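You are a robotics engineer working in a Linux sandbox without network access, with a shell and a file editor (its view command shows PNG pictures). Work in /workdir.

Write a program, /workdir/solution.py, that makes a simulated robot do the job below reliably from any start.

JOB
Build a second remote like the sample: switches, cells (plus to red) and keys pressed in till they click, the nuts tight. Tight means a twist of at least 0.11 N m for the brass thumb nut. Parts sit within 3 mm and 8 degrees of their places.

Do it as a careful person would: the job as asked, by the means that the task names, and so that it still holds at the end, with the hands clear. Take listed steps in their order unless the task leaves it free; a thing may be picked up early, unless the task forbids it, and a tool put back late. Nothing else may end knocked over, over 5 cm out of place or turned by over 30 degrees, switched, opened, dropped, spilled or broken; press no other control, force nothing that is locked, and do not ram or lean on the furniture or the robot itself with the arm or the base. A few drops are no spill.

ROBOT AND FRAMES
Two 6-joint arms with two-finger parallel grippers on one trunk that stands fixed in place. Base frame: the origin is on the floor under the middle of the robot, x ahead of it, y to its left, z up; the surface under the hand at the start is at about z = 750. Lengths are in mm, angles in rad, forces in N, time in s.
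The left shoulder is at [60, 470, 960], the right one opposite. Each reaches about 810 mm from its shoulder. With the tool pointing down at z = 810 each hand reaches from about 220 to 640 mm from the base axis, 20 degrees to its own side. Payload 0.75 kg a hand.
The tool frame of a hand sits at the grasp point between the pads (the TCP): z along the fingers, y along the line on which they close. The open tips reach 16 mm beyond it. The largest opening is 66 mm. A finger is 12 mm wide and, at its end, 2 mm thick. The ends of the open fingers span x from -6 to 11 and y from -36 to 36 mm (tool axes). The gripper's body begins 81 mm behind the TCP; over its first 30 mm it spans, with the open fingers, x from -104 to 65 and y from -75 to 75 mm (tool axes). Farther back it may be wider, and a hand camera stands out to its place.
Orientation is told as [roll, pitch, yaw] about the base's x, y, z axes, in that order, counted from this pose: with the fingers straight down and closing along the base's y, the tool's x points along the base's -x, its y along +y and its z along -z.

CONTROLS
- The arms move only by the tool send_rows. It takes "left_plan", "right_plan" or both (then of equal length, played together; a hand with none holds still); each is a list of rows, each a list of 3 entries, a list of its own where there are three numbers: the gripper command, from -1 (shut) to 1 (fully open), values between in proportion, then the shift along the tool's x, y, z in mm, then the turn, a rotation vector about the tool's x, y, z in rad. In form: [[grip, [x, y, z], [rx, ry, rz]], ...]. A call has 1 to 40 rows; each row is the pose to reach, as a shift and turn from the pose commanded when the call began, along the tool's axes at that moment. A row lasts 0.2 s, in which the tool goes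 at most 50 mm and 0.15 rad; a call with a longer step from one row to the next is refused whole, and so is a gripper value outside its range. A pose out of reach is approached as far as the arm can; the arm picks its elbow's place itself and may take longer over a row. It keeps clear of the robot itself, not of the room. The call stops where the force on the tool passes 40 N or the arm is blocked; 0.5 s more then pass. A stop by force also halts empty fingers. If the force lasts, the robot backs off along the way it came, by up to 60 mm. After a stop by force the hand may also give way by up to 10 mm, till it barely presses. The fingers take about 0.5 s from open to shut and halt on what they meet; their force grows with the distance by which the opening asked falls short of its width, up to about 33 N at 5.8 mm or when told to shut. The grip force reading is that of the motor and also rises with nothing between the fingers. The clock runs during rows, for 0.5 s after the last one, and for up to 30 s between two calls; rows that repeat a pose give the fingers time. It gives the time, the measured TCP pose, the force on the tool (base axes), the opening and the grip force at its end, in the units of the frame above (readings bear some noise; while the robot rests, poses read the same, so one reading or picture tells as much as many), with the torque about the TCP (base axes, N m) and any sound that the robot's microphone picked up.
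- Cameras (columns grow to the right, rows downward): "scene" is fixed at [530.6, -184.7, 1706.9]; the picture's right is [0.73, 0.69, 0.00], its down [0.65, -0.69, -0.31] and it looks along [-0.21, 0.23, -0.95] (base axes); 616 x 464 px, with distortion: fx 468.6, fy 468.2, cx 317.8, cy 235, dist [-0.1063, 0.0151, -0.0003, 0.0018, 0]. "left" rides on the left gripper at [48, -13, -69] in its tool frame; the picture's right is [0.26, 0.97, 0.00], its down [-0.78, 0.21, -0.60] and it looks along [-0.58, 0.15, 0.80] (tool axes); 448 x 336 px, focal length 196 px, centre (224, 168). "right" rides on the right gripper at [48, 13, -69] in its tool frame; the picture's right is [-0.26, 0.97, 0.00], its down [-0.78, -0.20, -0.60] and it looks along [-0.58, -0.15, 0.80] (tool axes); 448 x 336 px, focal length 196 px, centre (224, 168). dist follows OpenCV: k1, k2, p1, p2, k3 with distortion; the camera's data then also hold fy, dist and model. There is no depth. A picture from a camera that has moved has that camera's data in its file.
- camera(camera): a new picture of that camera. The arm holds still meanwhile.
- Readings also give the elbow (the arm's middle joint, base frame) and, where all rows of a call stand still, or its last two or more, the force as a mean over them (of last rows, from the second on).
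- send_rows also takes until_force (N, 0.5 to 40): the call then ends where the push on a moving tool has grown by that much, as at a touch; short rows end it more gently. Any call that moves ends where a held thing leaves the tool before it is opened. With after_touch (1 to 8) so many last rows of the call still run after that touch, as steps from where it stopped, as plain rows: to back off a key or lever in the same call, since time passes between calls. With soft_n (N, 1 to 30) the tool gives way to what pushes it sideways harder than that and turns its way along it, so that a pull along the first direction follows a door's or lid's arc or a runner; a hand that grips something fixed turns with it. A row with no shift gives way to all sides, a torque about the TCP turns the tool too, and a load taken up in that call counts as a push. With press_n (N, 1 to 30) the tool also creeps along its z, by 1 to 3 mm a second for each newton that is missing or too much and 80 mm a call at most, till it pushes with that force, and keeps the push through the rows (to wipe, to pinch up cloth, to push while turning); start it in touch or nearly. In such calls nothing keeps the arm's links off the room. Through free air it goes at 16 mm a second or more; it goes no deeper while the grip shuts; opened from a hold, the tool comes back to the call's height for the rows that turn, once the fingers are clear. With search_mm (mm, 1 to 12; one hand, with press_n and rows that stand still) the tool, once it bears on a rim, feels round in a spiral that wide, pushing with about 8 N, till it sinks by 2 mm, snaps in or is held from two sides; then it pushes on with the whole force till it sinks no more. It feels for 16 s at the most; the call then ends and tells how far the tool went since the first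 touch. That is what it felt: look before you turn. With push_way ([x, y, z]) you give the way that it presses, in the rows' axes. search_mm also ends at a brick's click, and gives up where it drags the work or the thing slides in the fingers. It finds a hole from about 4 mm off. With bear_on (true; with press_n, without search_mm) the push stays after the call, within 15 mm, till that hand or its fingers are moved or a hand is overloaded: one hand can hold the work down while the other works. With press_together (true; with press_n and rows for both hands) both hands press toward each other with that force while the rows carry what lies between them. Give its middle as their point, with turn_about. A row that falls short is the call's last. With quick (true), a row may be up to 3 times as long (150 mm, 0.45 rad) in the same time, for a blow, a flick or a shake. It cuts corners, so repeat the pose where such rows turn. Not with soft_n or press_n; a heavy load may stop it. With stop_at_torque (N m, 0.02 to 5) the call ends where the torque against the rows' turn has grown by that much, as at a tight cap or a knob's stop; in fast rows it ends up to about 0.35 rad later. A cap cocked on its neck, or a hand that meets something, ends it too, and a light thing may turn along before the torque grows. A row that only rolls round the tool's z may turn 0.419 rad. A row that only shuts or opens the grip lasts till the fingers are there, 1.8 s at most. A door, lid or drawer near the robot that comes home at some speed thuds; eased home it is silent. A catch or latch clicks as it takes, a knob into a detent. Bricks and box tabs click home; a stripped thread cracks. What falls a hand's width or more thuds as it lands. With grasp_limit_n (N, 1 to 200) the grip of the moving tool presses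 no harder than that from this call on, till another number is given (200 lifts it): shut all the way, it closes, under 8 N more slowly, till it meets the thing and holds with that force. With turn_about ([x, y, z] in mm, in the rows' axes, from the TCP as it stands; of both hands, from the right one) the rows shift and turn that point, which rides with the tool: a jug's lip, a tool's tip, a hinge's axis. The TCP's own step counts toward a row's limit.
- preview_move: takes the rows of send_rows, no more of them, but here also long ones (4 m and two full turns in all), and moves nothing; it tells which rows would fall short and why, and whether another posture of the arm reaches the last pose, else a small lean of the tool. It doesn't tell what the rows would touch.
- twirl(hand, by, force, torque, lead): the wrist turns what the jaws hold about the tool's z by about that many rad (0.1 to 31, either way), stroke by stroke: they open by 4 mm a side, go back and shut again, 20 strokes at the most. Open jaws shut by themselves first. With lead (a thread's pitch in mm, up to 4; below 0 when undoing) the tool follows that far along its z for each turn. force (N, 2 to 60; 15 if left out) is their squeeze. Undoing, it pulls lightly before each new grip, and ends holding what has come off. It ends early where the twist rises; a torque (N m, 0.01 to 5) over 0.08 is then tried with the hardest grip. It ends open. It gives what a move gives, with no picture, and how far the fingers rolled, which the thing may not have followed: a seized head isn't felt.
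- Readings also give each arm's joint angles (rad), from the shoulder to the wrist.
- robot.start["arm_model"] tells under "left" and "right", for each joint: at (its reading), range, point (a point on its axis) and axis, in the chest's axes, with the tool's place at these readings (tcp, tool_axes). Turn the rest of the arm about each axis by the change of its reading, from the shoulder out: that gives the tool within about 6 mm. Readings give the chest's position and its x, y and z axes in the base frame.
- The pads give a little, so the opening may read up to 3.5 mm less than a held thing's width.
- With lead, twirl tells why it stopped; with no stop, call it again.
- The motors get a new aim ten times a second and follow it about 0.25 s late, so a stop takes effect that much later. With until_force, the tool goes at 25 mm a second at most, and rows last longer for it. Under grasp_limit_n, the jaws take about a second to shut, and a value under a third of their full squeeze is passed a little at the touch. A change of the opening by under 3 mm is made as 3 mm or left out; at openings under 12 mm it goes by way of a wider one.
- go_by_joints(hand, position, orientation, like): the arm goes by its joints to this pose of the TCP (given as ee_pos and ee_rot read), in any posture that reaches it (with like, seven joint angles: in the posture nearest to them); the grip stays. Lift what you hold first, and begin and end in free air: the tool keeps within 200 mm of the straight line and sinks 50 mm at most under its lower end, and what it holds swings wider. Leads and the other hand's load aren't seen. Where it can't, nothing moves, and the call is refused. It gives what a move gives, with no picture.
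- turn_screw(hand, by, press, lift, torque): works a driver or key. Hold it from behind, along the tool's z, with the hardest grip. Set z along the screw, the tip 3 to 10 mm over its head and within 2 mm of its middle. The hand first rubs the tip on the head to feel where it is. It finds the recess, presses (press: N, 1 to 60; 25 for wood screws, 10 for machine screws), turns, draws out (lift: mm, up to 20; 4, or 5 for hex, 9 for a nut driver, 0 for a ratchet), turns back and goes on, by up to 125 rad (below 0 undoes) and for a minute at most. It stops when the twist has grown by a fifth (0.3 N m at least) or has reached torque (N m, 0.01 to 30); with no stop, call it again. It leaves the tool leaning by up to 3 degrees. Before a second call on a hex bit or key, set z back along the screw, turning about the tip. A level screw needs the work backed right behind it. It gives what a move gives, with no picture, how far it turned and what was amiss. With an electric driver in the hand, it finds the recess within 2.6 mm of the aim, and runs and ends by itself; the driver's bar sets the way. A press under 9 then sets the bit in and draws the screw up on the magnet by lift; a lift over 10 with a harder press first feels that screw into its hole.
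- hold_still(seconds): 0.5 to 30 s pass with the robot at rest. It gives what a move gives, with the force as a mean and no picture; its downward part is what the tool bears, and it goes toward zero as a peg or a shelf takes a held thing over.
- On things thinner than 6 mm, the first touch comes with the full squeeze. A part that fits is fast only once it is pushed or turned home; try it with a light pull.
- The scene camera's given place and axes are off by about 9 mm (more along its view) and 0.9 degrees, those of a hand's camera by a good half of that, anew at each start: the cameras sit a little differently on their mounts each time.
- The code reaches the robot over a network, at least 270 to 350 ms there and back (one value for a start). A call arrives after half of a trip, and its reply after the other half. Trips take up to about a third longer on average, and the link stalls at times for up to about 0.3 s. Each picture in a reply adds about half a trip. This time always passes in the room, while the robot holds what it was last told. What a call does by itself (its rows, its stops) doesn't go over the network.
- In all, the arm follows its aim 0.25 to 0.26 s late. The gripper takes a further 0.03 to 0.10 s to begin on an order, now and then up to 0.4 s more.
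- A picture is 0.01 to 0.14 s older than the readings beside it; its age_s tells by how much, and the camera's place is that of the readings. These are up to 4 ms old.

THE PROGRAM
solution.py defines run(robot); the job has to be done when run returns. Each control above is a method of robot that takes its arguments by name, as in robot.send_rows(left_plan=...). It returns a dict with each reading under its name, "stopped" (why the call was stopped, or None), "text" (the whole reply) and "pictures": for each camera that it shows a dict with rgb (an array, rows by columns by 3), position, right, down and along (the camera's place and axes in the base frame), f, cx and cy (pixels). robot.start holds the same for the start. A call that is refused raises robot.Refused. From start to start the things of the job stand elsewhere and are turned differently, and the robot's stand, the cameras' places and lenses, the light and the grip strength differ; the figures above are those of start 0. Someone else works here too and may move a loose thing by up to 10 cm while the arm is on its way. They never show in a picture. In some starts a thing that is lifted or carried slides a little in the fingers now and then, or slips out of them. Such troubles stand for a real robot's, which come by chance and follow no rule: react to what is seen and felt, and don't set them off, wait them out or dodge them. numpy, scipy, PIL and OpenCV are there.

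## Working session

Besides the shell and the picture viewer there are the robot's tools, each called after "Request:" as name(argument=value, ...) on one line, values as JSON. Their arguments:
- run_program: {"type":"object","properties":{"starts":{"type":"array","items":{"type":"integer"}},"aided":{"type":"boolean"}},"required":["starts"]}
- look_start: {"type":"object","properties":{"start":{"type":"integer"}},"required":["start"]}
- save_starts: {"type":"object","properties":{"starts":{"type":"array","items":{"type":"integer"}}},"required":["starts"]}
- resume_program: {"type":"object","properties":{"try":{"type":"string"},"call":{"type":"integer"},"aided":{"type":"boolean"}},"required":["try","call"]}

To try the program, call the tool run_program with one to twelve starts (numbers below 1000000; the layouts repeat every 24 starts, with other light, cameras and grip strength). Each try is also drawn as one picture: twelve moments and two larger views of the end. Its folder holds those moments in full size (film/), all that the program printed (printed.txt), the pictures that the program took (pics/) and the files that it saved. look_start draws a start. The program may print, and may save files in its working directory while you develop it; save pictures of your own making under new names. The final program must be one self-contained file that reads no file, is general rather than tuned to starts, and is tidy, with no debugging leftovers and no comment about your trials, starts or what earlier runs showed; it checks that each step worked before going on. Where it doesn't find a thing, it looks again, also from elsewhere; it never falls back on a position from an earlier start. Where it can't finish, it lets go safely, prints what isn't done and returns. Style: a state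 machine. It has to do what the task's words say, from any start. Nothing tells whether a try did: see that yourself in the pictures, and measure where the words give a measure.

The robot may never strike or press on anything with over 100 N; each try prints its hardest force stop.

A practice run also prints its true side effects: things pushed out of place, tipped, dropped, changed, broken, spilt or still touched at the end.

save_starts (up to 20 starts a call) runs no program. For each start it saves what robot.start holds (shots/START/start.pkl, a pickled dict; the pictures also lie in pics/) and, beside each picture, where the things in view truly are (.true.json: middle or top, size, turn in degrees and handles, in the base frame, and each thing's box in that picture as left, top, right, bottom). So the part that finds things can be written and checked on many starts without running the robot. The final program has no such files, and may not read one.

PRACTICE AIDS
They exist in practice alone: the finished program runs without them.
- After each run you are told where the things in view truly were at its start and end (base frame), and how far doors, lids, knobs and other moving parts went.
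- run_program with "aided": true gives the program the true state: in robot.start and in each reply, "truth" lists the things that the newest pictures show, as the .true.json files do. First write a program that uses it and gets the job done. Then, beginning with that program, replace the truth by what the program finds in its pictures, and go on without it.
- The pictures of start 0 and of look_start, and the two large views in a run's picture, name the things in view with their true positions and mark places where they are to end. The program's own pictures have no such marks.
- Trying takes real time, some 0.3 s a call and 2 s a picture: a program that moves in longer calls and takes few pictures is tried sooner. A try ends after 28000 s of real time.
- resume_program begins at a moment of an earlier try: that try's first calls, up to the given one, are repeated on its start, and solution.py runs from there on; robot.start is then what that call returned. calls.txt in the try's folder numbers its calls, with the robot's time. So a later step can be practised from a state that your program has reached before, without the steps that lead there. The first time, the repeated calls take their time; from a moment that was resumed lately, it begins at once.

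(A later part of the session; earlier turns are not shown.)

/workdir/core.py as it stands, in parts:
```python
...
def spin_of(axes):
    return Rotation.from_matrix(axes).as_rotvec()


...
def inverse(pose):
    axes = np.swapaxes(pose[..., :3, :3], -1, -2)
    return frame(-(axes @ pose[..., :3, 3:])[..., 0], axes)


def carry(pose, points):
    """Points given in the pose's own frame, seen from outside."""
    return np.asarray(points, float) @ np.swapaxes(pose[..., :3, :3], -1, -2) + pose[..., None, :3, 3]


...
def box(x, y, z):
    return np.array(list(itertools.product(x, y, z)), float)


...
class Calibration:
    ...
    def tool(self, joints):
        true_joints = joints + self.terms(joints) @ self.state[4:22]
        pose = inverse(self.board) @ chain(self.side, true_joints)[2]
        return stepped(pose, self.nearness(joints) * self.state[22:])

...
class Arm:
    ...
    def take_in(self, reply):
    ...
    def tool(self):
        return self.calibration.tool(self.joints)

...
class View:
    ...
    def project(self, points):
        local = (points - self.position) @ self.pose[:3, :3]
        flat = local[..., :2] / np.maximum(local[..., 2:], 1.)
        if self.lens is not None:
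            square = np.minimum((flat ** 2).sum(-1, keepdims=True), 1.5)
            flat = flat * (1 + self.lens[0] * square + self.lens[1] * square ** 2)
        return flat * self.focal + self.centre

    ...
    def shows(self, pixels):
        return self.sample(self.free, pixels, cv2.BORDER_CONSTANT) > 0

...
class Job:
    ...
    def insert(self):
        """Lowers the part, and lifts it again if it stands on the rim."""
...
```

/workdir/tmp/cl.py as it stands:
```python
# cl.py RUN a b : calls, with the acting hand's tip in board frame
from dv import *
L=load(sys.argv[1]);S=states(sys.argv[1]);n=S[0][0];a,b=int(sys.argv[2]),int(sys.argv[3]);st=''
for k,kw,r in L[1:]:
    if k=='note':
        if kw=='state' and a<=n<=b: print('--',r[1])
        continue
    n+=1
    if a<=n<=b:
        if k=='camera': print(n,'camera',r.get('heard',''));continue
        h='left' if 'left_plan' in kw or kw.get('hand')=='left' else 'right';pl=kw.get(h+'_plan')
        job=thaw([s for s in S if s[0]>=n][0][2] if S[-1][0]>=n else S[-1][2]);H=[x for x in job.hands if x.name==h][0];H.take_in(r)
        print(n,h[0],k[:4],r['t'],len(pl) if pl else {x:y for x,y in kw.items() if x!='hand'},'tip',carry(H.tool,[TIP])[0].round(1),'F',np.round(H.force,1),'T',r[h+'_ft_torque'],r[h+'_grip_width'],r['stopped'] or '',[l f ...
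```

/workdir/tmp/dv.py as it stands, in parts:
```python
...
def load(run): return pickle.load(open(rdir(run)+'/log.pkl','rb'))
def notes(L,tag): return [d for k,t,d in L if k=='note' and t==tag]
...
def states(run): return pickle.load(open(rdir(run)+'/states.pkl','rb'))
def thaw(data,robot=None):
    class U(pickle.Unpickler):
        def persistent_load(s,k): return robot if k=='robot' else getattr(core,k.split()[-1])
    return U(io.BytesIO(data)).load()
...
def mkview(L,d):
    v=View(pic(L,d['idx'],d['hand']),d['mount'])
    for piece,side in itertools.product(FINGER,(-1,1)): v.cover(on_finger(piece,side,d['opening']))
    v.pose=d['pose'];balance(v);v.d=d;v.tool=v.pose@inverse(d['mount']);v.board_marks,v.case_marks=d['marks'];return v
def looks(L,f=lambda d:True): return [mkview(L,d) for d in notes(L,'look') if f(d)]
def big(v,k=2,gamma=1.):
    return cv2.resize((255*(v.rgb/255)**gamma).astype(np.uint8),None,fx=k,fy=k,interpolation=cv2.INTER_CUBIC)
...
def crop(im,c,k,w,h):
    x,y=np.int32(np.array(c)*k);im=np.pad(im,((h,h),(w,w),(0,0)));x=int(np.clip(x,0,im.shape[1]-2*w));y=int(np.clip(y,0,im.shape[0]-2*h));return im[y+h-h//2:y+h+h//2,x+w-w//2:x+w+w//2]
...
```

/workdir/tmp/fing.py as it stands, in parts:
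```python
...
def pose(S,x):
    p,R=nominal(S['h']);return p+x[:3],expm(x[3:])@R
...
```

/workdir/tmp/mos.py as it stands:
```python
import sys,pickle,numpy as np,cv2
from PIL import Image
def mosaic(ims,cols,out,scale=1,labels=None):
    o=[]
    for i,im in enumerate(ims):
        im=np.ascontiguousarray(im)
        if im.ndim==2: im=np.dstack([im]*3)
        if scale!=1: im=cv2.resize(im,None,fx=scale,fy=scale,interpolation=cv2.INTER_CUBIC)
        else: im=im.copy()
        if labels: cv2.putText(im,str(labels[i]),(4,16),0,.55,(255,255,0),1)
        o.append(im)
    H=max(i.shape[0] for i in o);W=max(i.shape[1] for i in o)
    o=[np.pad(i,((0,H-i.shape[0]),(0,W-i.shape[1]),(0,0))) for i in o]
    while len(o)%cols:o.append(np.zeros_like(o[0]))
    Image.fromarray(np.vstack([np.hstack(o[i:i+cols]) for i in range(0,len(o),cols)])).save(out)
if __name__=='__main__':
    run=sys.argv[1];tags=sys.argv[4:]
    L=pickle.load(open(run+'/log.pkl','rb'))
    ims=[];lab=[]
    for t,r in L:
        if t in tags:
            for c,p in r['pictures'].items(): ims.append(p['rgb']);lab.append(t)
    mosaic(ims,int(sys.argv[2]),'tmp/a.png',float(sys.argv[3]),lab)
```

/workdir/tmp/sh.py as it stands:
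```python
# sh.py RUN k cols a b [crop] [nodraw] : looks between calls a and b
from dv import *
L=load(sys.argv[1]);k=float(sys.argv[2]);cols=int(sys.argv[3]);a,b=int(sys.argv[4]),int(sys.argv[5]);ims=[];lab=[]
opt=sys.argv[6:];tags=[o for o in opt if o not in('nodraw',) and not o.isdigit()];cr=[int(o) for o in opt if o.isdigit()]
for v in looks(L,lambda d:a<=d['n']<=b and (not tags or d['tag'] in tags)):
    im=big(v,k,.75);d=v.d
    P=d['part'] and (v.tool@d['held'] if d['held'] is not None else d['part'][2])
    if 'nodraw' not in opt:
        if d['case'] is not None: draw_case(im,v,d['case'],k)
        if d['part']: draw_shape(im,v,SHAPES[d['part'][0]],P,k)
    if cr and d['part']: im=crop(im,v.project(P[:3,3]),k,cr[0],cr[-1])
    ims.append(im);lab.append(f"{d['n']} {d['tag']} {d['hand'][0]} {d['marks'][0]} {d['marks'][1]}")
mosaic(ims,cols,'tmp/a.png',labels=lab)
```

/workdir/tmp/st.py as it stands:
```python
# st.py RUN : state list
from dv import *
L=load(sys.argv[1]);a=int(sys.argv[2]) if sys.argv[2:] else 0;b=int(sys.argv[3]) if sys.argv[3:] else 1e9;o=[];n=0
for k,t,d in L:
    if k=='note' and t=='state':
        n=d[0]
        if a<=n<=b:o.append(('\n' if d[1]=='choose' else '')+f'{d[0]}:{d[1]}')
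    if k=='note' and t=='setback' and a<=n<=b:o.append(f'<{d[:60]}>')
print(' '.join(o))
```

```bash
cd /workdir; for s in 0 2 5 8 10 13; do echo "== $s"; python3 tmp/st.py 021_start$s 0 300; done
```

```text
== 0
0:set_up <set_up: the left camera does not show the board's grid> 10:recover 10:set_up 35:survey 
100:choose 102:inspect 107:take 115:put_down 122:inspect 127:take 138:bring 140:aim 146:insert 150:aim 153:insert 156:aim 160:insert 163:aim 166:insert 168:release 171:poke 180:record 
180:choose 181:inspect 186:take 195:put_down 202:inspect 207:take 216:bring 218:aim 221:insert 224:aim 227:insert 231:aim 237:insert 240:aim 243:insert 245:release 248:poke 257:record 
257:choose 257:inspect 261:take <take: the fingers do not get down round the part> 268:recover 270:survey 
286:choose 287:inspect 291:take
== 2
0:set_up 21:survey 
84:choose 85:inspect 90:take 97:bring 99:aim 102:insert 104:release 107:poke 117:record 
117:choose 117:inspect 122:take 129:put_down 136:inspect 140:take 149:bring 151:aim 154:insert 157:aim 161:insert 164:aim 171:insert 174:aim 180:insert 183:aim 190:insert 193:aim 198:insert 201:aim 208:insert <insert: the cell does not go in> 211:recover 213:set_aside 213:put_down 220:inspect <inspect: the case is not where it was> 222:recover 224:survey 
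287:choose 289:inspect 294:take
== 5
0:set_up 22:survey 
84:choose 85:inspect 90:take 98:put_down 105:inspect 109:take 119:bring 121:aim 125:insert 128:aim 131:insert 135:aim 138:insert 142:aim 149:insert 153:aim 156:insert 160:aim 165:insert 169:aim 175:insert <insert: the cell does not go in> 179:recover 181:set_aside 181:put_down 188:inspect 193:take 204:bring 206:aim 211:insert 215:aim 219:insert 222:aim 229:insert 232:aim 239:insert 243:aim 250:insert 254:aim 261:insert 265:aim 271:insert <insert: the cell does not go in> 274:recover 276:set_aside 276:put_down 283:inspect 288:take 298:bring 300:aim
== 8
0:set_up 22:survey 
82:choose 84:inspect 89:take 97:put_down 105:inspect 110:take <take: the fingers do not get down round the part> 118:recover 120:survey 
136:choose 136:inspect 141:take 149:put_down 156:inspect 161:take 173:bring 175:aim 178:insert 181:aim 188:insert 192:aim 196:insert 200:aim 204:insert 208:aim 212:insert 216:aim 223:insert 227:aim 231:insert 233:release 236:poke <poke: the cell does not click in> 249:recover 251:inspect 256:take 265:bring 267:aim <aim: the case is not where it was> 269:recover 271:survey
== 10
0:set_up 22:survey 
84:choose 86:inspect 91:take 98:put_down 105:inspect 109:take 119:put_down 126:inspect 130:take 139:bring 141:aim 144:insert 146:release 149:poke <poke: the cell does not click in> 161:recover 163:inspect 167:take 176:bring 178:aim 184:insert 188:aim 195:insert 199:aim 204:insert 208:aim 215:insert 219:aim 226:insert 230:aim <aim: the cell has slid too far in the fingers> 230:recover 232:set_aside 232:put_down 239:inspect 244:take 253:bring 255:aim 260:insert 264:aim 271:insert <insert: the cell does not go in> 275:recover 277:set_aside 277:put_down 284:inspect 289:take 298:bring 300:aim
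== 13
0:set_up 22:survey 
82:choose 83:inspect 88:take 96:put_down 103:inspect 107:take 116:bring 118:aim 123:insert 127:aim 132:insert 136:aim 140:insert 143:aim 150:insert 152:release 155:poke <poke: the cell does not click in> 169:recover 171:inspect 176:take 185:bring 187:aim 194:insert 198:aim 205:insert 209:aim 216:insert 218:release 221:poke <poke: the cell does not click in> 233:recover 235:inspect <inspect: the orange cell is not where it was> 244:recover 246:survey <survey: the case and the sample are not both in sight> 260:recover 260:survey <survey: the case and the sample are not both in sight>
```

```bash
cd /workdir; cat > tmp/ins.py <<'EOF'
# ins.py RUNGLOB [shape]: height/force through insert..press
from dv import *
for run in sorted(glob.glob('runs/'+sys.argv[1]+'*')):
    run=run[5:];L=load(run);S=states(run);calls=[e for e in L[1:] if e[0]!='note'];n0=S[0][0]
    for i,(n,st,data) in enumerate(S):
        if st=='insert' and (len(sys.argv)<3 or thaw(data).part.shape.name in sys.argv[2:]):
            j=thaw(data);k=i+1+(i+1<len(S) and S[i+1][1]=='press');end=S[k][0] if k<len(S) else n+4;nxt=S[k][1] if k<len(S) else '';o=[];seat=j.bench.case.pose@j.seat
            P=j.hand.tool@j.held;s=inverse(j.bench.case.pose)@P;e=spin_of(s[:3,:3]@j.seat[:3,:3].T)
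            for k,kw,r in calls[n-n0:end-n0-(2 if nxt in('aim','recover') else 0)]:
                if k=='camera': o.append('cam');continue
                j.hand.take_in(r);s=(inverse(j.bench.case.pose)@j.hand.tool@j.held)[:3,3]-j.seat[:3,3];o.append(f"{s[2]:.1f}/{j.hand.force[2]:.0f}({s[0]:.1f},{s[1]:.1f}){r.get('heard','')}")
            print(run[9:],n,j.part.shape.name[:2],j.hand.name[0],f'y{j.seat[1,3]:.0f}',np.degrees(e).round(0).astype(int),' '.join(o),nxt)
EOF
python3 tmp/ins.py 021 cell | head -70
```

```text
0 146 ce l y-33 [0 0 0] 9.5/6(0.5,-0.0) 5.5/6(1.1,-0.8) aim
0 153 ce l y-33 [ 0  0 -1] 12.0/6(0.1,-0.8) aim
0 160 ce l y-33 [0 0 1] 12.0/6(0.5,-1.8) aim
0 166 ce l y-33 [0 0 0] 7.2/1(0.0,1.1) 4.1/4(0.6,0.4) release
0 221 ce l y35 [0 0 0] 11.5/7(0.6,-1.0) aim
0 227 ce l y35 [ 0  0 -1] 9.6/2(-0.2,0.1) 5.9/6(0.1,0.0) aim
0 237 ce l y35 [0 0 1] 11.7/7(0.9,-1.7) aim
0 243 ce l y35 [0 0 0] 8.3/1(-0.1,2.0) 4.0/4(0.7,2.2) release
10 144 ce l y-33 [0 0 0] 10.5/5(0.5,0.1) 4.3/8(0.7,-0.3) release
10 184 ce l y-33 [0 0 0] 10.6/5(-0.3,0.5) 7.8/6(0.5,0.1) aim
10 195 ce l y-33 [0 0 0] 10.1/4(-0.9,1.5) 8.0/7(-0.3,0.5) aim
10 204 ce l y-33 [0 0 1] 8.2/5(-0.5,-0.8) 6.7/7(0.6,-2.1) aim
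10 215 ce l y-33 [0 0 0] 8.7/5(-0.2,1.2) 8.0/7(0.4,0.3) aim
10 226 ce l y-33 [ 0  0 -1] 9.7/6(-1.9,-0.7) 8.0/7(-0.9,-2.2) aim
10 260 ce l y-33 [0 0 2] 10.2/5(0.2,0.3) 7.3/5(0.7,-0.3) aim
10 271 ce l y-33 [ 0  0 -1] 9.7/4(1.3,0.7) 6.7/6(2.3,-0.5) recover
10 303 ce l y-33 [ 0  0 -1] 6.1/1(-1.9,0.5) 3.6/7(-0.8,0.6) release
10 378 ce l y35 [0 0 0] 10.5/5(0.3,0.0) 5.0/6(0.8,-0.5) aim
10 389 ce l y35 [ 0  0 -1] 9.9/5(-1.1,0.9) 6.4/7(-0.9,0.3) aim
10 396 ce l y35 [0 0 1] 8.4/1(-0.1,-0.9) 4.8/6(0.9,-1.4) aim
10 430 ce l y35 [0 0 0] 12.4/5(0.7,0.2) aim
10 440 ce l y35 [ 0  0 -1] 11.8/4(0.6,-0.7) aim
10 447 ce l y35 [0 0 2] 8.8/5(0.7,-0.6) 6.4/6(1.0,-1.2) aim
10 455 ce l y35 [ 0  0 -1] 7.9/3(-1.2,1.5) 6.5/9(-0.2,1.3) recover
13 123 ce l y-33 [0 0 0] 10.7/5(0.2,-0.9) 6.2/9(0.9,-2.1) aim
13 132 ce l y-33 [ 0  0 -1] 9.9/2(-1.0,1.3) 6.3/5(-0.8,1.4) aim
13 140 ce l y-33 [0 0 1] 11.3/2(1.3,-2.0) aim
13 150 ce l y-33 [0 0 0] 9.6/2(0.4,0.8) 4.6/5(0.7,0.5) release
13 194 ce l y-33 [0 0 0] 9.8/5(1.5,1.3) 4.9/6(1.9,-0.1) aim
13 205 ce l y-33 [ 0  0 -1] 7.4/2(-1.6,1.0) 5.2/6(-0.8,0.6) aim
13 216 ce l y-33 [0 0 2] 8.1/2(0.5,-0.1) 3.4/2(-0.4,1.3) release
2 102 ce r y-33 [0 0 0] 7.7/2(0.1,0.6) 3.1/6(-0.0,0.1) release
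2 154 ce l y35 [0 0 0] 11.7/6(0.2,-0.4) aim
2 161 ce l y35 [ 0  0 -1] 11.8/4(0.8,-0.5) aim
2 171 ce l y35 [0 0 1] 11.3/6(0.2,-0.1) aim
2 180 ce l y35 [0 0 0] 12.3/7(1.1,-0.2) aim
2 190 ce l y35 [ 0  0 -1] 11.8/7(-0.8,0.2) aim
2 198 ce l y35 [0 0 2] 11.2/6(-0.3,0.0) aim
2 208 ce l y35 [ 0  0 -1] 11.3/6(-0.5,2.2) recover
2 312 ce l y35 [ 0  0 -1] 10.5/5(-0.9,-1.0) 7.0/7(-0.5,-1.9) aim
2 319 ce l y35 [0 0 2] 10.9/7(1.0,0.4) aim
2 329 ce l y35 [ 0  0 -2] 11.2/3(-0.3,-0.3) aim
2 339 ce l y35 [0 0 0] 11.1/6(0.1,1.5) aim
2 347 ce l y35 [ 0  0 -1] 10.7/6(-1.0,1.2) 8.1/8(-1.0,0.7) aim
2 356 ce l y35 [0 0 1] 7.9/2(-0.3,0.8) 5.1/5(0.3,0.4) aim
2 366 ce l y35 [0 0 0] 11.3/6(1.9,-0.9) recover
5 125 ce l y-33 [0 0 0] 11.0/6(0.1,-0.4) aim
5 131 ce l y-33 [ 0  0 -1] 10.4/6(-0.3,-0.0) 7.0/6(0.1,-1.1) aim
5 138 ce l y-33 [0 0 1] 9.3/2(0.7,-1.0) 4.9/4(1.1,-1.5) aim
5 149 ce l y-33 [0 0 0] 9.9/5(1.3,0.3) 6.3/7(1.9,-0.9) aim
5 156 ce l y-33 [ 0  0 -1] 9.0/1(-0.2,0.0) 8.1/7(0.8,-1.2) aim
5 165 ce l y-33 [0 0 2] 8.8/2(1.9,-0.2) 7.4/8(2.9,-1.9) aim
5 175 ce l y-33 [ 0  0 -1] 8.3/1(-1.0,0.7) 7.7/8(0.1,-0.4) recover
5 211 ce l y-33 [ 0  0 -1] 9.0/2(-0.5,-1.3) 5.4/5(-0.1,-1.7) aim
5 219 ce l y-33 [0 0 2] 11.1/5(2.6,-0.5) aim
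5 229 ce l y-33 [ 0  0 -2] 10.9/5(-0.4,0.1) aim
5 239 ce l y-33 [0 0 0] 10.5/6(0.0,0.4) 6.1/7(0.5,-0.9) aim
5 250 ce l y-33 [ 0  0 -1] 8.8/1(-1.0,1.4) 5.7/5(-0.9,1.2) aim
5 261 ce l y-33 [0 0 1] 8.8/2(-1.2,0.7) 6.2/5(-0.9,0.4) aim
5 271 ce l y-33 [0 0 0] 11.9/6(1.1,0.7) recover
5 305 ce l y-33 [ 0  0 -1] 8.7/2(-1.2,-0.2) 5.1/5(-0.7,-0.5) aim
5 313 ce l y-33 [0 0 2] 11.0/6(0.9,-0.5) aim
5 322 ce l y-33 [ 0  0 -1] 11.0/5(0.6,-0.0) aim
5 332 ce l y-33 [ 0  0 -1] 10.8/4(-0.9,-0.8) 7.2/6(-0.5,-1.5) aim
5 340 ce l y-33 [0 0 2] 9.8/2(1.1,0.4) 6.4/5(1.7,-0.6) aim
5 351 ce l y-33 [ 0  0 -2] 13.7/7(0.3,-0.3) aim
5 357 ce l y-33 [0 0 0] 12.9/6(1.0,-1.0) recover
5 390 ce l y-33 [ 0  0 -1] 11.7/6(-0.5,0.7) aim
5 396 ce l y-33 [0 0 1] 9.4/2(0.1,-1.4) 4.3/5(0.4,-1.5) release
5 455 ce l y35 [0 0 0] 11.2/6(0.4,-0.2) aim
```

```bash
cd /workdir; python3 tmp/sh.py 021_start5 2.5 4 119 179 bring aim 500 400
```

```text
(no output)
```

View /workdir/tmp/a.png

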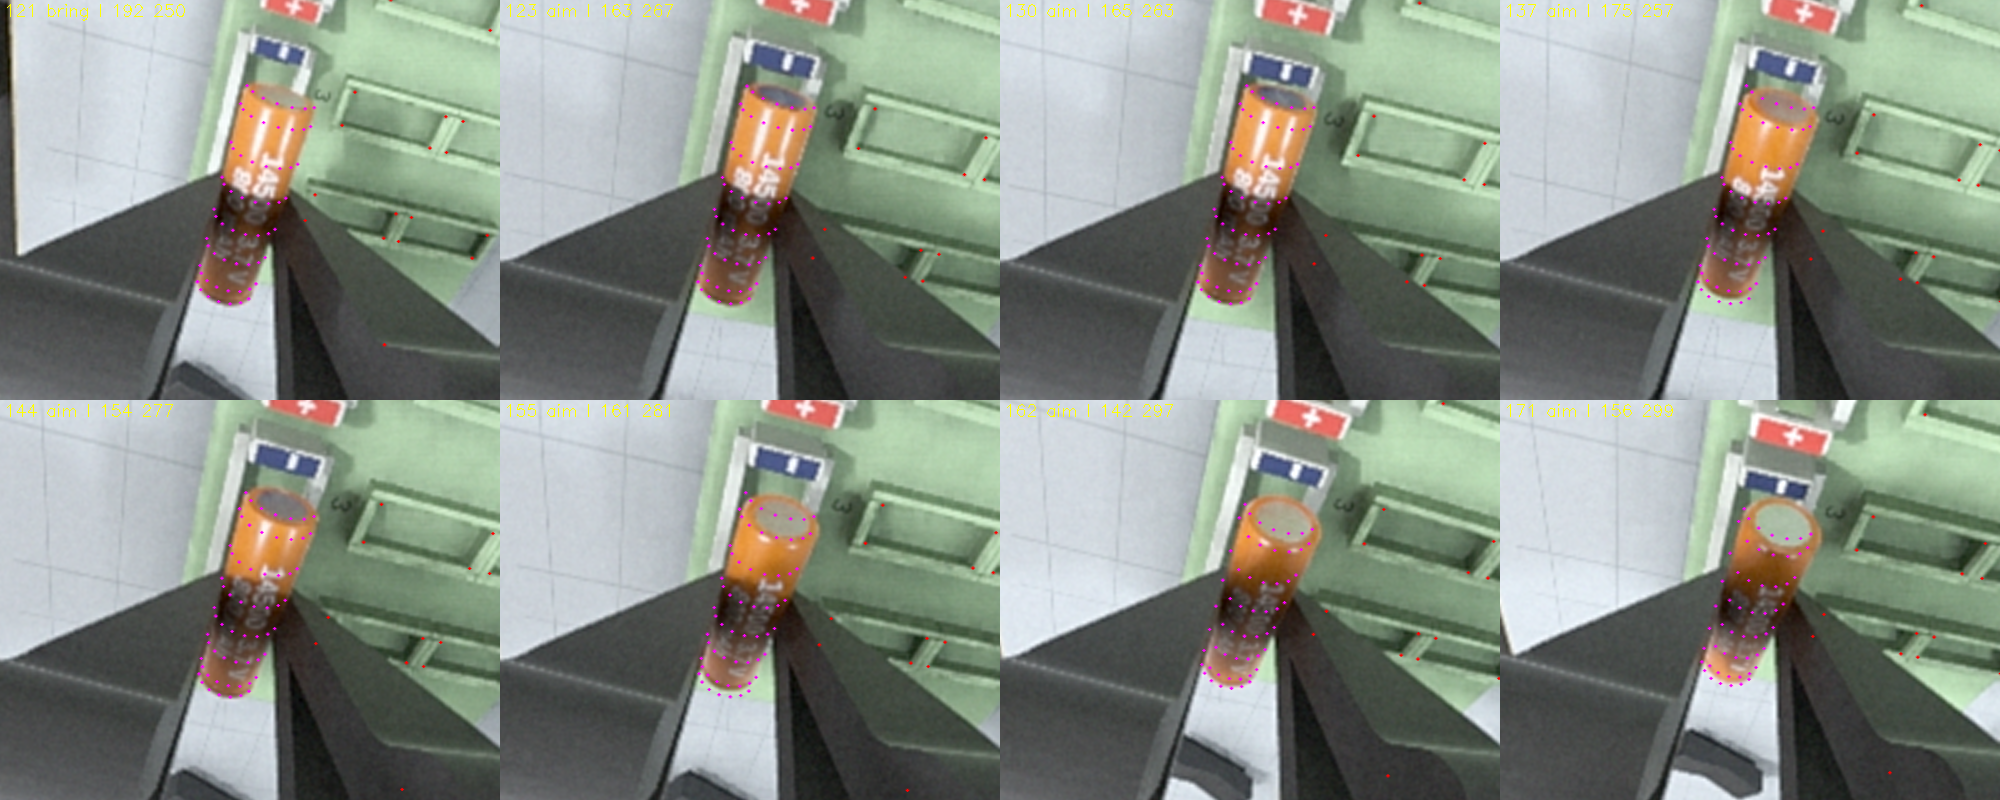

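```bash
cd /workdir; cat > tmp/h1.py <<'EOF'
from dv import *
ims=[];lab=[]
cands=[]
for run in sorted(glob.glob('runs/021*'))+sorted(glob.glob('runs/016*')):
    L=load(run[5:])
    for d in notes(L,'look'):
        if d['case'] is None or d['marks'][1]<60: continue
        cam=carry(inverse(d['case']),[d['pose'][:3,3]])[0]
        for y in (62.6,5.25,-5.25,-62.6):
            p=np.array([-39,y,18]);w=cam-p;dist=np.linalg.norm(w)
            inward=1 if y in(5.25,-62.6) else -1
            if dist<115 and w[1]*inward>.3*dist and not (d['part'] and d['part'][0]=='cell' and d['held'] is not None):
                v=mkview(L,d);px=v.project(carry(d['case'],p+box((-8,8),(-5,5),(-5,5))))
                if v.shows(px).all(): cands.append((dist,y,run,d['n'],v,px.mean(0),w))
for y in (62.6,5.25,-5.25,-62.6):
    for dist,yy,run,n,v,c,w in sorted([c for c in cands if c[1]==y],key=lambda c:c[0])[:5]:
        ims.append(crop(big(v,5,.8),c,5,380,380));lab.append(f'{run[5:]} {n} y{y} {w.round()}')
mosaic(ims,5,'tmp/a.png',labels=lab)
EOF
python3 tmp/h1.py
```

```text
(no output)
```

View /workdir/tmp/a.png

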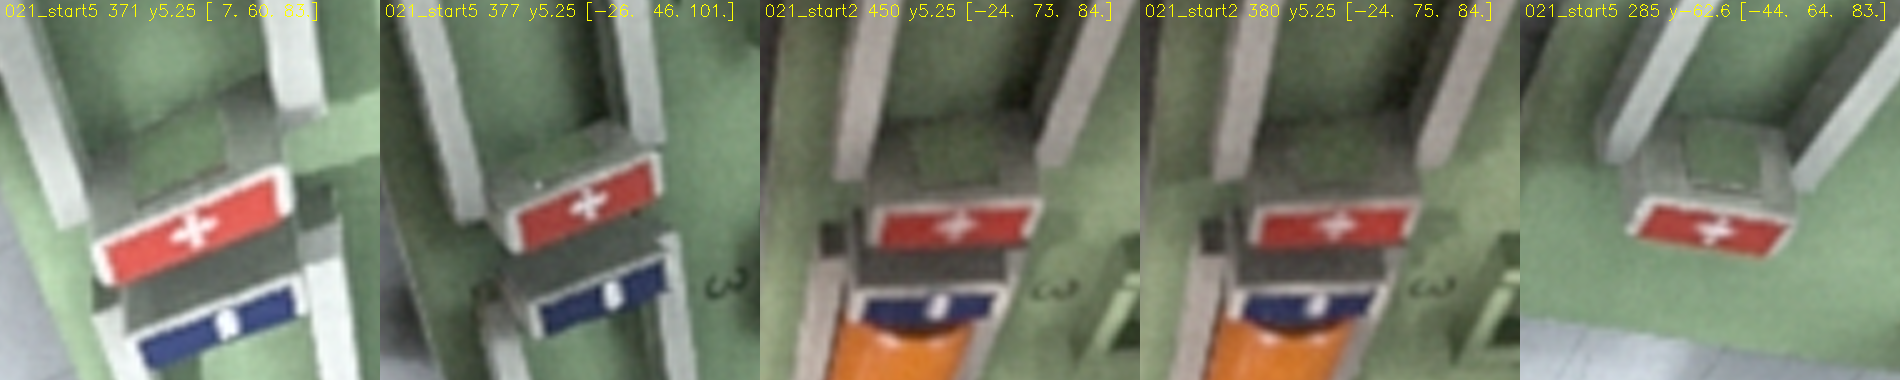

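```bash
cd /workdir; cat > tmp/h2.py <<'EOF'
from dv import *
ims=[];lab=[]
for run in sorted(glob.glob('runs/021*')):
    L=load(run[5:])
    for v in looks(L,lambda d:d['tag']=='poke' and d['part'][0]=='cell')[::2]:
        d=v.d;P=d['part'][2]
        ims.append(crop(big(v,2.5,.8),v.project(P[:3,3]),2.5,380,380));lab.append(f"{run[9:]} {d['n']}")
mosaic(ims,5,'tmp/a.png',labels=lab)
EOF
python3 tmp/h2.py; python3 tmp/cl.py 021_start10 144 162;python3 tmp/cl.py 021_start13 150 170
```

```text
144 l send 326.3 4 tip [-30.1 -33.6  30.4] F [-2.   2.5 -1.5] T [-0.11, -0.13, 0.03] 12.9  
-- insert
145 l send 328.4 6 tip [-29.5 -33.7  25.9] F [ 0.1 -1.   5.1] T [0.21, 0.11, 0.01] 12.9  
146 l send 330.4 6 tip [-29.3 -34.2  19.7] F [-0.5  0.6  7.7] T [0.15, 0.17, -0.02] 12.9  
-- release
147 l send 331.4 1 tip [-29.2 -34.2  19.6] F [ 2.7 -2.5  2.4] T [0.12, 0.07, -0.03] 12.9  
148 l send 332.8 2 tip [-28.8 -34.2  19.2] F [ 3.3 -3.2  0.2] T [0.05, 0.11, 0.04] 18.7  
149 l send 335.3 8 tip [-28.2 -33.5  43. ] F [ 2.  -2.1 -0.7] T [0.06, 0.07, -0.03] 18.7  
-- poke
150 camera 
151 l send 340.9 21 tip [-28.1 -29.6  38.5] F [0.7 0.3 0.4] T [0.08, 0.15, 0.02] 12.9  
152 camera 
153 l send 343.6 6 tip [-28.9 -32.8  31.8] F [-1.8  1.6  0.8] T [-0.09, -0.16, -0.03] 12.5  
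154 l send 345.6 6 tip [-28.8 -33.   31. ] F [-4.4  5.3 10. ] T [0.11, 0.09, 0.07] 13.3  
155 l send 346.8 2 tip [-28.9 -32.7  31. ] F [-1.7  2.4  8.8] T [-0.07, 0.01, -0.01] 12.5  
156 l send 348.1 2 tip [-28.9 -32.7  30.8] F [ 3.6 -3.5 16.4] T [0.09, 0.04, 0.01] 12.5  
157 l send 349.4 2 tip [-29.  -32.5  30.6] F [ 6.4 -6.9 24.9] T [0.23, 0.23, 0.02] 12.1  
158 l send 350.6 2 tip [-29.2 -32.3  30.4] F [ 7.7 -7.4 30.7] T [0.3, 0.21, 0.0] 12.1  
159 l send 351.8 2 tip [-29.6 -31.8  30.3] F [  9.9 -11.2  32.7] T [0.27, 0.19, -0.01] 11.3  
160 l send 353.1 2 tip [-30.3 -32.1  32. ] F [-3.1  4.6 -0.3] T [-0.09, -0.09, -0.02] 12.9  
161 l send 355.6 8 tip [-30.2 -31.9  54.4] F [ 4.3 -4.5 -1.3] T [0.09, 0.1, 0.05] 12.9  
-- recover
162 l send 356.6 1 tip [-30.3 -31.7  53.9] F [ 1.1 -2.  -0.6] T [0.08, 0.12, 0.01] 12.9  
150 l send 348.1 4 tip [-28.7 -37.7  30.1] F [ 0.6 -0.8 -0.4] T [0.0, 0.01, 0.0] 12.6  
-- insert
151 l send 350.0 5 tip [-28.4 -38.1  25.3] F [ 0.7 -0.2  1.8] T [0.13, 0.06, -0.04] 12.6  
152 l send 352.3 6 tip [-28.1 -38.4  20.3] F [0.5 0.  5.1] T [0.23, 0.08, 0.04] 12.6  
-- release
153 l send 353.4 1 tip [-28.4 -39.   20.8] F [-2.3  2.4 -1.6] T [-0.09, -0.08, 0.0] 12.6  
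154 l send 354.9 2 tip [-27.  -40.3  21.2] F [ 0.6 -0.4 -0.6] T [0.0, 0.04, 0.0] 18.7  
155 l send 357.6 8 tip [-26.3 -41.6  45.1] F [-0.9  0.4  0.2] T [-0.09, -0.05, -0.02] 18.7  
-- poke
156 camera 
157 l send 363.5 21 tip [-28.9 -33.4  40. ] F [-0.5  1.4 -1.3] T [-0.1, -0.05, 0.05] 12.6  
158 camera 
159 l send 366.3 6 tip [-29.8 -34.5  32.4] F [-1.8  2.9 -0.2] T [-0.09, -0.04, -0.01] 12.6  
160 l send 368.1 4 tip [-29.1 -35.8  32.3] F [ 0.4 -0.4  0.5] T [0.06, 0.0, -0.02] 12.6  
161 l send 369.8 4 tip [-29.1 -35.   31.3] F [-1.   0.1  0.2] T [0.03, 0.07, 0.03] 12.6  
162 l send 372.0 6 tip [-28.2 -36.4  30.7] F [-1.5  0.2 15.1] T [0.26, 0.18, 0.05] 13.0  
163 l send 373.3 2 tip [-28.2 -36.3  30.7] F [ 0.1 -0.7 13.7] T [0.01, 0.01, 0.0] 12.6  
164 l send 374.6 2 tip [-28.2 -36.2  30.5] F [ 2.1 -3.4 22.2] T [0.28, 0.21, 0.04] 12.6  
165 l send 376.0 2 tip [-28.2 -36.   30.3] F [ 3.3 -4.9 27.9] T [0.31, 0.26, 0.05] 12.6  
166 l send 377.3 2 tip [-28.4 -36.   30.4] F [ 3.4 -3.6 29.3] T [0.23, 0.13, 0.02] 12.2  
167 l send 378.6 2 tip [-28.4 -35.6  30.5] F [ 5.7 -7.  35.2] T [0.29, 0.17, 0.0] 12.2  
168 l send 379.8 1 tip [-28.6 -36.   31. ] F [-2.2  1.9  3.6] T [-0.04, 0.0, 0.03] 13.0  
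169 l send 382.2 8 tip [-29.4 -35.7  53.2] F [ 1.7 -1.3  0.2] T [-0.02, 0.0, 0.0] 12.6  
-- recover
170 l send 383.3 1 tip [-29.5 -35.6  53.2] F [ 1.6 -2.1 -0.4] T [0.03, 0.02, 0.0] 12.6  
```

View /workdir/tmp/a.png

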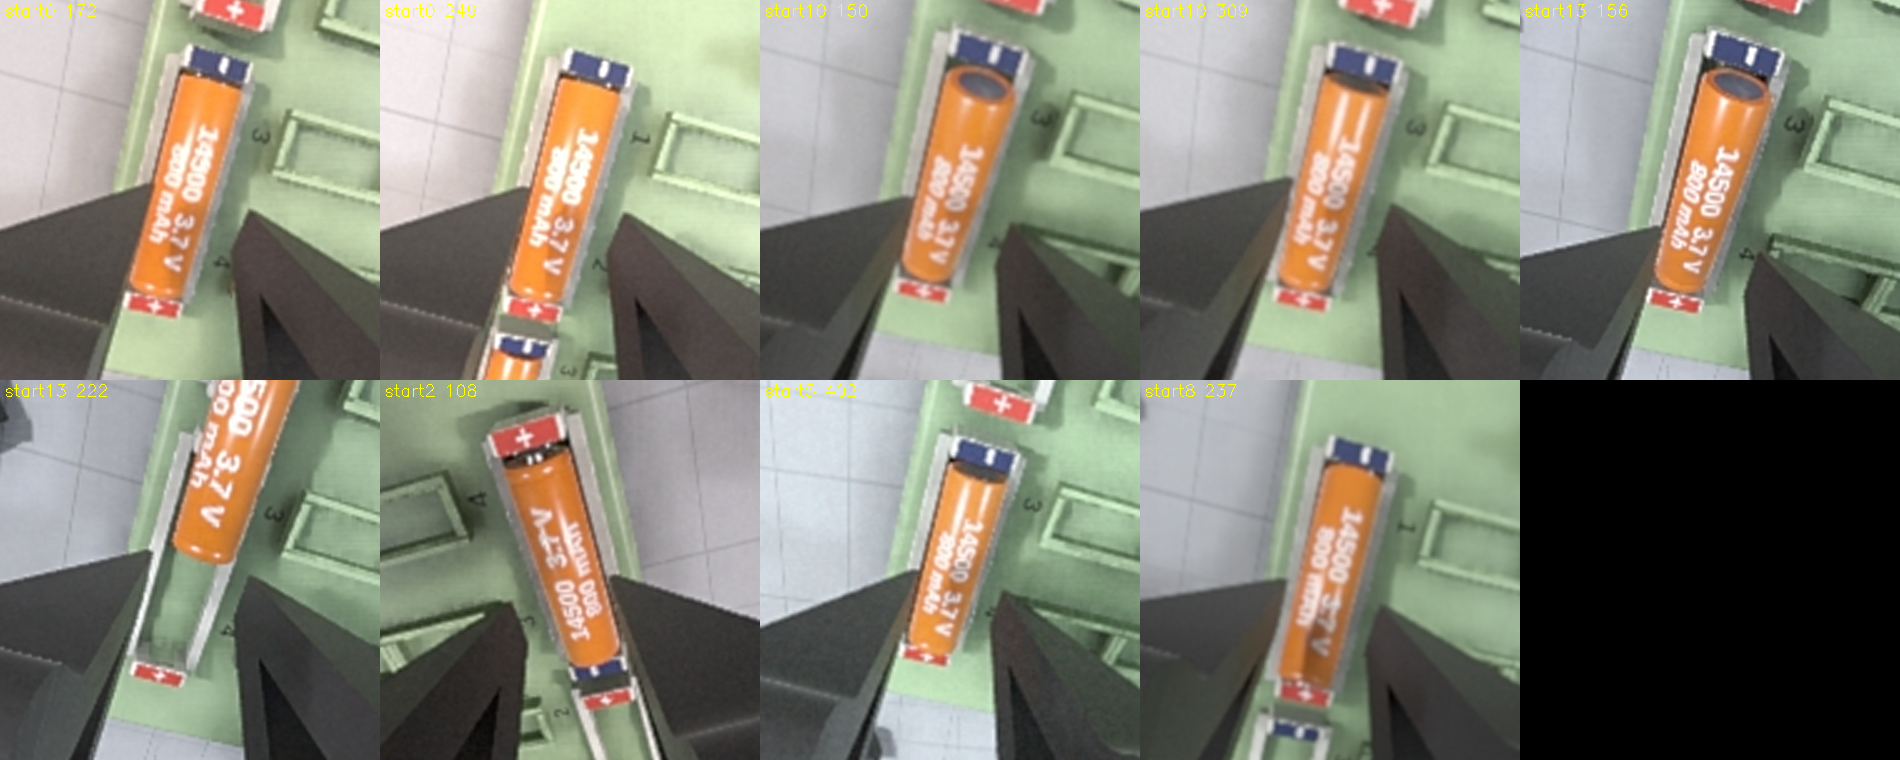

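```bash
cd /workdir; python3 tmp/st.py 021_start0 255 450; python3 tmp/ins.py 021 plate key; python3 tmp/cl.py 021_start0 340 366;  python3 tmp/sh.py 021_start0 1.4 3 257 365 take bring aim check_plate poke
```

```text
257:record 
257:choose 257:inspect 261:take <take: the fingers do not get down round the part> 268:recover 270:survey 
286:choose 287:inspect 291:take 302:bring 305:aim 312:insert 314:release 317:check_plate 321:record 
321:choose 321:inspect 325:take 334:bring 336:aim 343:insert 345:press 349:release 352:poke <poke: the key does not click in> 365:recover 365:inspect 369:take 376:bring 378:aim 380:insert 382:press 386:release 389:poke <poke: the key does not click in> 403:recover 403:inspect 407:take 416:bring 418:aim 421:insert 423:press 427:release 430:poke <poke: the key does not click in> 442:recover
0 312 pl l y0 [0 0 0] 11.5/1(0.3,-0.3) 0.9/5(0.6,-0.2) release
0 343 ke l y-52 [0 0 0] -0.3/2(-0.3,-0.0) -0.4/2(-0.2,-0.1) -0.6/14(-0.0,0.0) -0.6/18(-0.1,0.1) -0.7/19(-0.1,0.3) -0.8/25(-0.2,0.4) release
0 380 ke l y-52 [0 0 0] -0.4/3(0.4,-0.1) -0.3/1(0.5,-0.3) -0.5/11(0.8,-0.4) -0.6/18(0.9,-0.3) -0.9/21(0.8,-0.1) -1.0/26(0.7,-0.1) release
0 421 ke l y-52 [0 0 0] 0.4/5(-0.0,-0.2) 0.3/6(-0.0,-0.2) -0.2/12(-0.0,-0.1) -0.2/18(-0.0,0.0) -0.3/19(-0.2,0.2) -0.5/24(-0.5,0.5) release
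340 l send 788.4 4 tip [ 22.9 -51.7  44.9] F [-0.9  0.4 -0.6] T [-0.02, 0.07, -0.01] 14.8  
341 l send 790.0 4 tip [ 24.3 -52.9  45.2] F [ 0.2  0.3 -0.8] T [-0.03, 0.02, 0.03] 14.8  
342 l send 791.6 4 tip [ 23.8 -52.4  45.3] F [ 1.3 -2.2 -0.9] T [0.1, 0.07, -0.05] 14.8  
343 l send 793.2 4 tip [ 23.1 -51.8  44.4] F [-1.   0.4 -1.1] T [0.01, 0.03, 0.0] 14.8  
-- insert
344 l send 795.2 6 tip [ 23.5 -51.9  37.4] F [ 1.  -1.4  1.5] T [0.05, 0.08, -0.01] 14.8  
345 l send 796.6 3 tip [ 23.6 -52.   37.3] F [-1.7  1.3  1.6] T [-0.02, 0.01, 0.01] 14.8  
-- press
346 l send 797.8 2 tip [ 23.8 -51.8  37.1] F [ 4.3 -4.2 13.9] T [0.18, 0.15, -0.02] 14.8  
347 l send 799.0 2 tip [ 23.7 -51.7  37.1] F [ 3.4 -3.5 17.5] T [0.09, 0.1, 0.0] 14.8  
348 l send 800.2 2 tip [ 23.7 -51.5  37. ] F [ 4.  -4.6 19. ] T [0.03, 0.01, -0.03] 14.8  
349 l send 801.5 2 tip [ 23.6 -51.5  36.9] F [ 5.9 -6.8 24.9] T [0.17, 0.1, -0.04] 14.8  
-- release
350 l send 802.6 1 tip [ 23.4 -51.6  37.3] F [ 0.1 -0.4  1.3] T [0.06, 0.06, 0.02] 14.8  
351 l send 803.8 2 tip [ 23.5 -51.7  37.3] F [ 0.4 -0.3  0. ] T [-0.11, -0.03, 0.03] 20.8  
352 l send 806.3 8 tip [ 23.6 -52.2  62.7] F [ 2.9 -2.3 -0.1] T [-0.01, 0.04, 0.02] 20.8  
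-- poke
353 camera 
354 l send 811.5 19 tip [ 24.  -49.8  56.4] F [-2.   2.5 -1.5] T [-0.09, -0.03, 0.0] 12.8  
355 camera 
356 l send 813.8 5 tip [ 24.7 -50.6  47.9] F [-0.2  2.  -1.3] T [-0.09, -0.05, 0.01] 12.8  
357 l send 815.4 4 tip [ 24.6 -51.8  49.7] F [-0.7  2.2 -1.1] T [-0.01, -0.02, -0.03] 12.8  
358 l send 817.5 6 tip [ 25.2 -51.9  45.8] F [-0.4  1.3  9.6] T [0.14, 0.15, -0.02] 12.8  
359 l send 818.7 2 tip [ 25.2 -51.9  45.8] F [ 2.8 -2.7 13.8] T [0.14, 0.05, 0.05] 12.8  
360 l send 819.9 2 tip [ 25.3 -51.9  45.7] F [ 3.5 -3.3 19.6] T [0.18, 0.05, 0.03] 12.8  
361 l send 821.2 2 tip [ 25.2 -51.8  45.7] F [ 4.5 -4.9 21. ] T [0.03, -0.13, -0.06] 12.8  
362 l send 822.4 2 tip [ 25.1 -51.6  45.6] F [ 5.7 -6.7 28.2] T [0.2, -0.02, -0.02] 12.8  
363 l send 823.6 2 tip [ 24.9 -51.6  45.3] F [ 4.4 -4.5 31.2] T [0.08, -0.09, -0.06] 12.8  
364 l send 824.8 2 tip [ 24.5 -51.9  46. ] F [ 1.  -0.5  2.6] T [0.05, 0.1, -0.01] 12.8  
365 l send 827.2 8 tip [ 24.6 -51.2  70.3] F [ 0.2 -0.4 -0.5] T [-0.01, 0.02, 0.01] 12.8  
-- recover
-- inspect
366 l send 829.1 5 tip [ 30.5 -67.2  72. ] F [-0.7  0.3 -0.5] T [0.06, 0.02, -0.03] 65.8  
```

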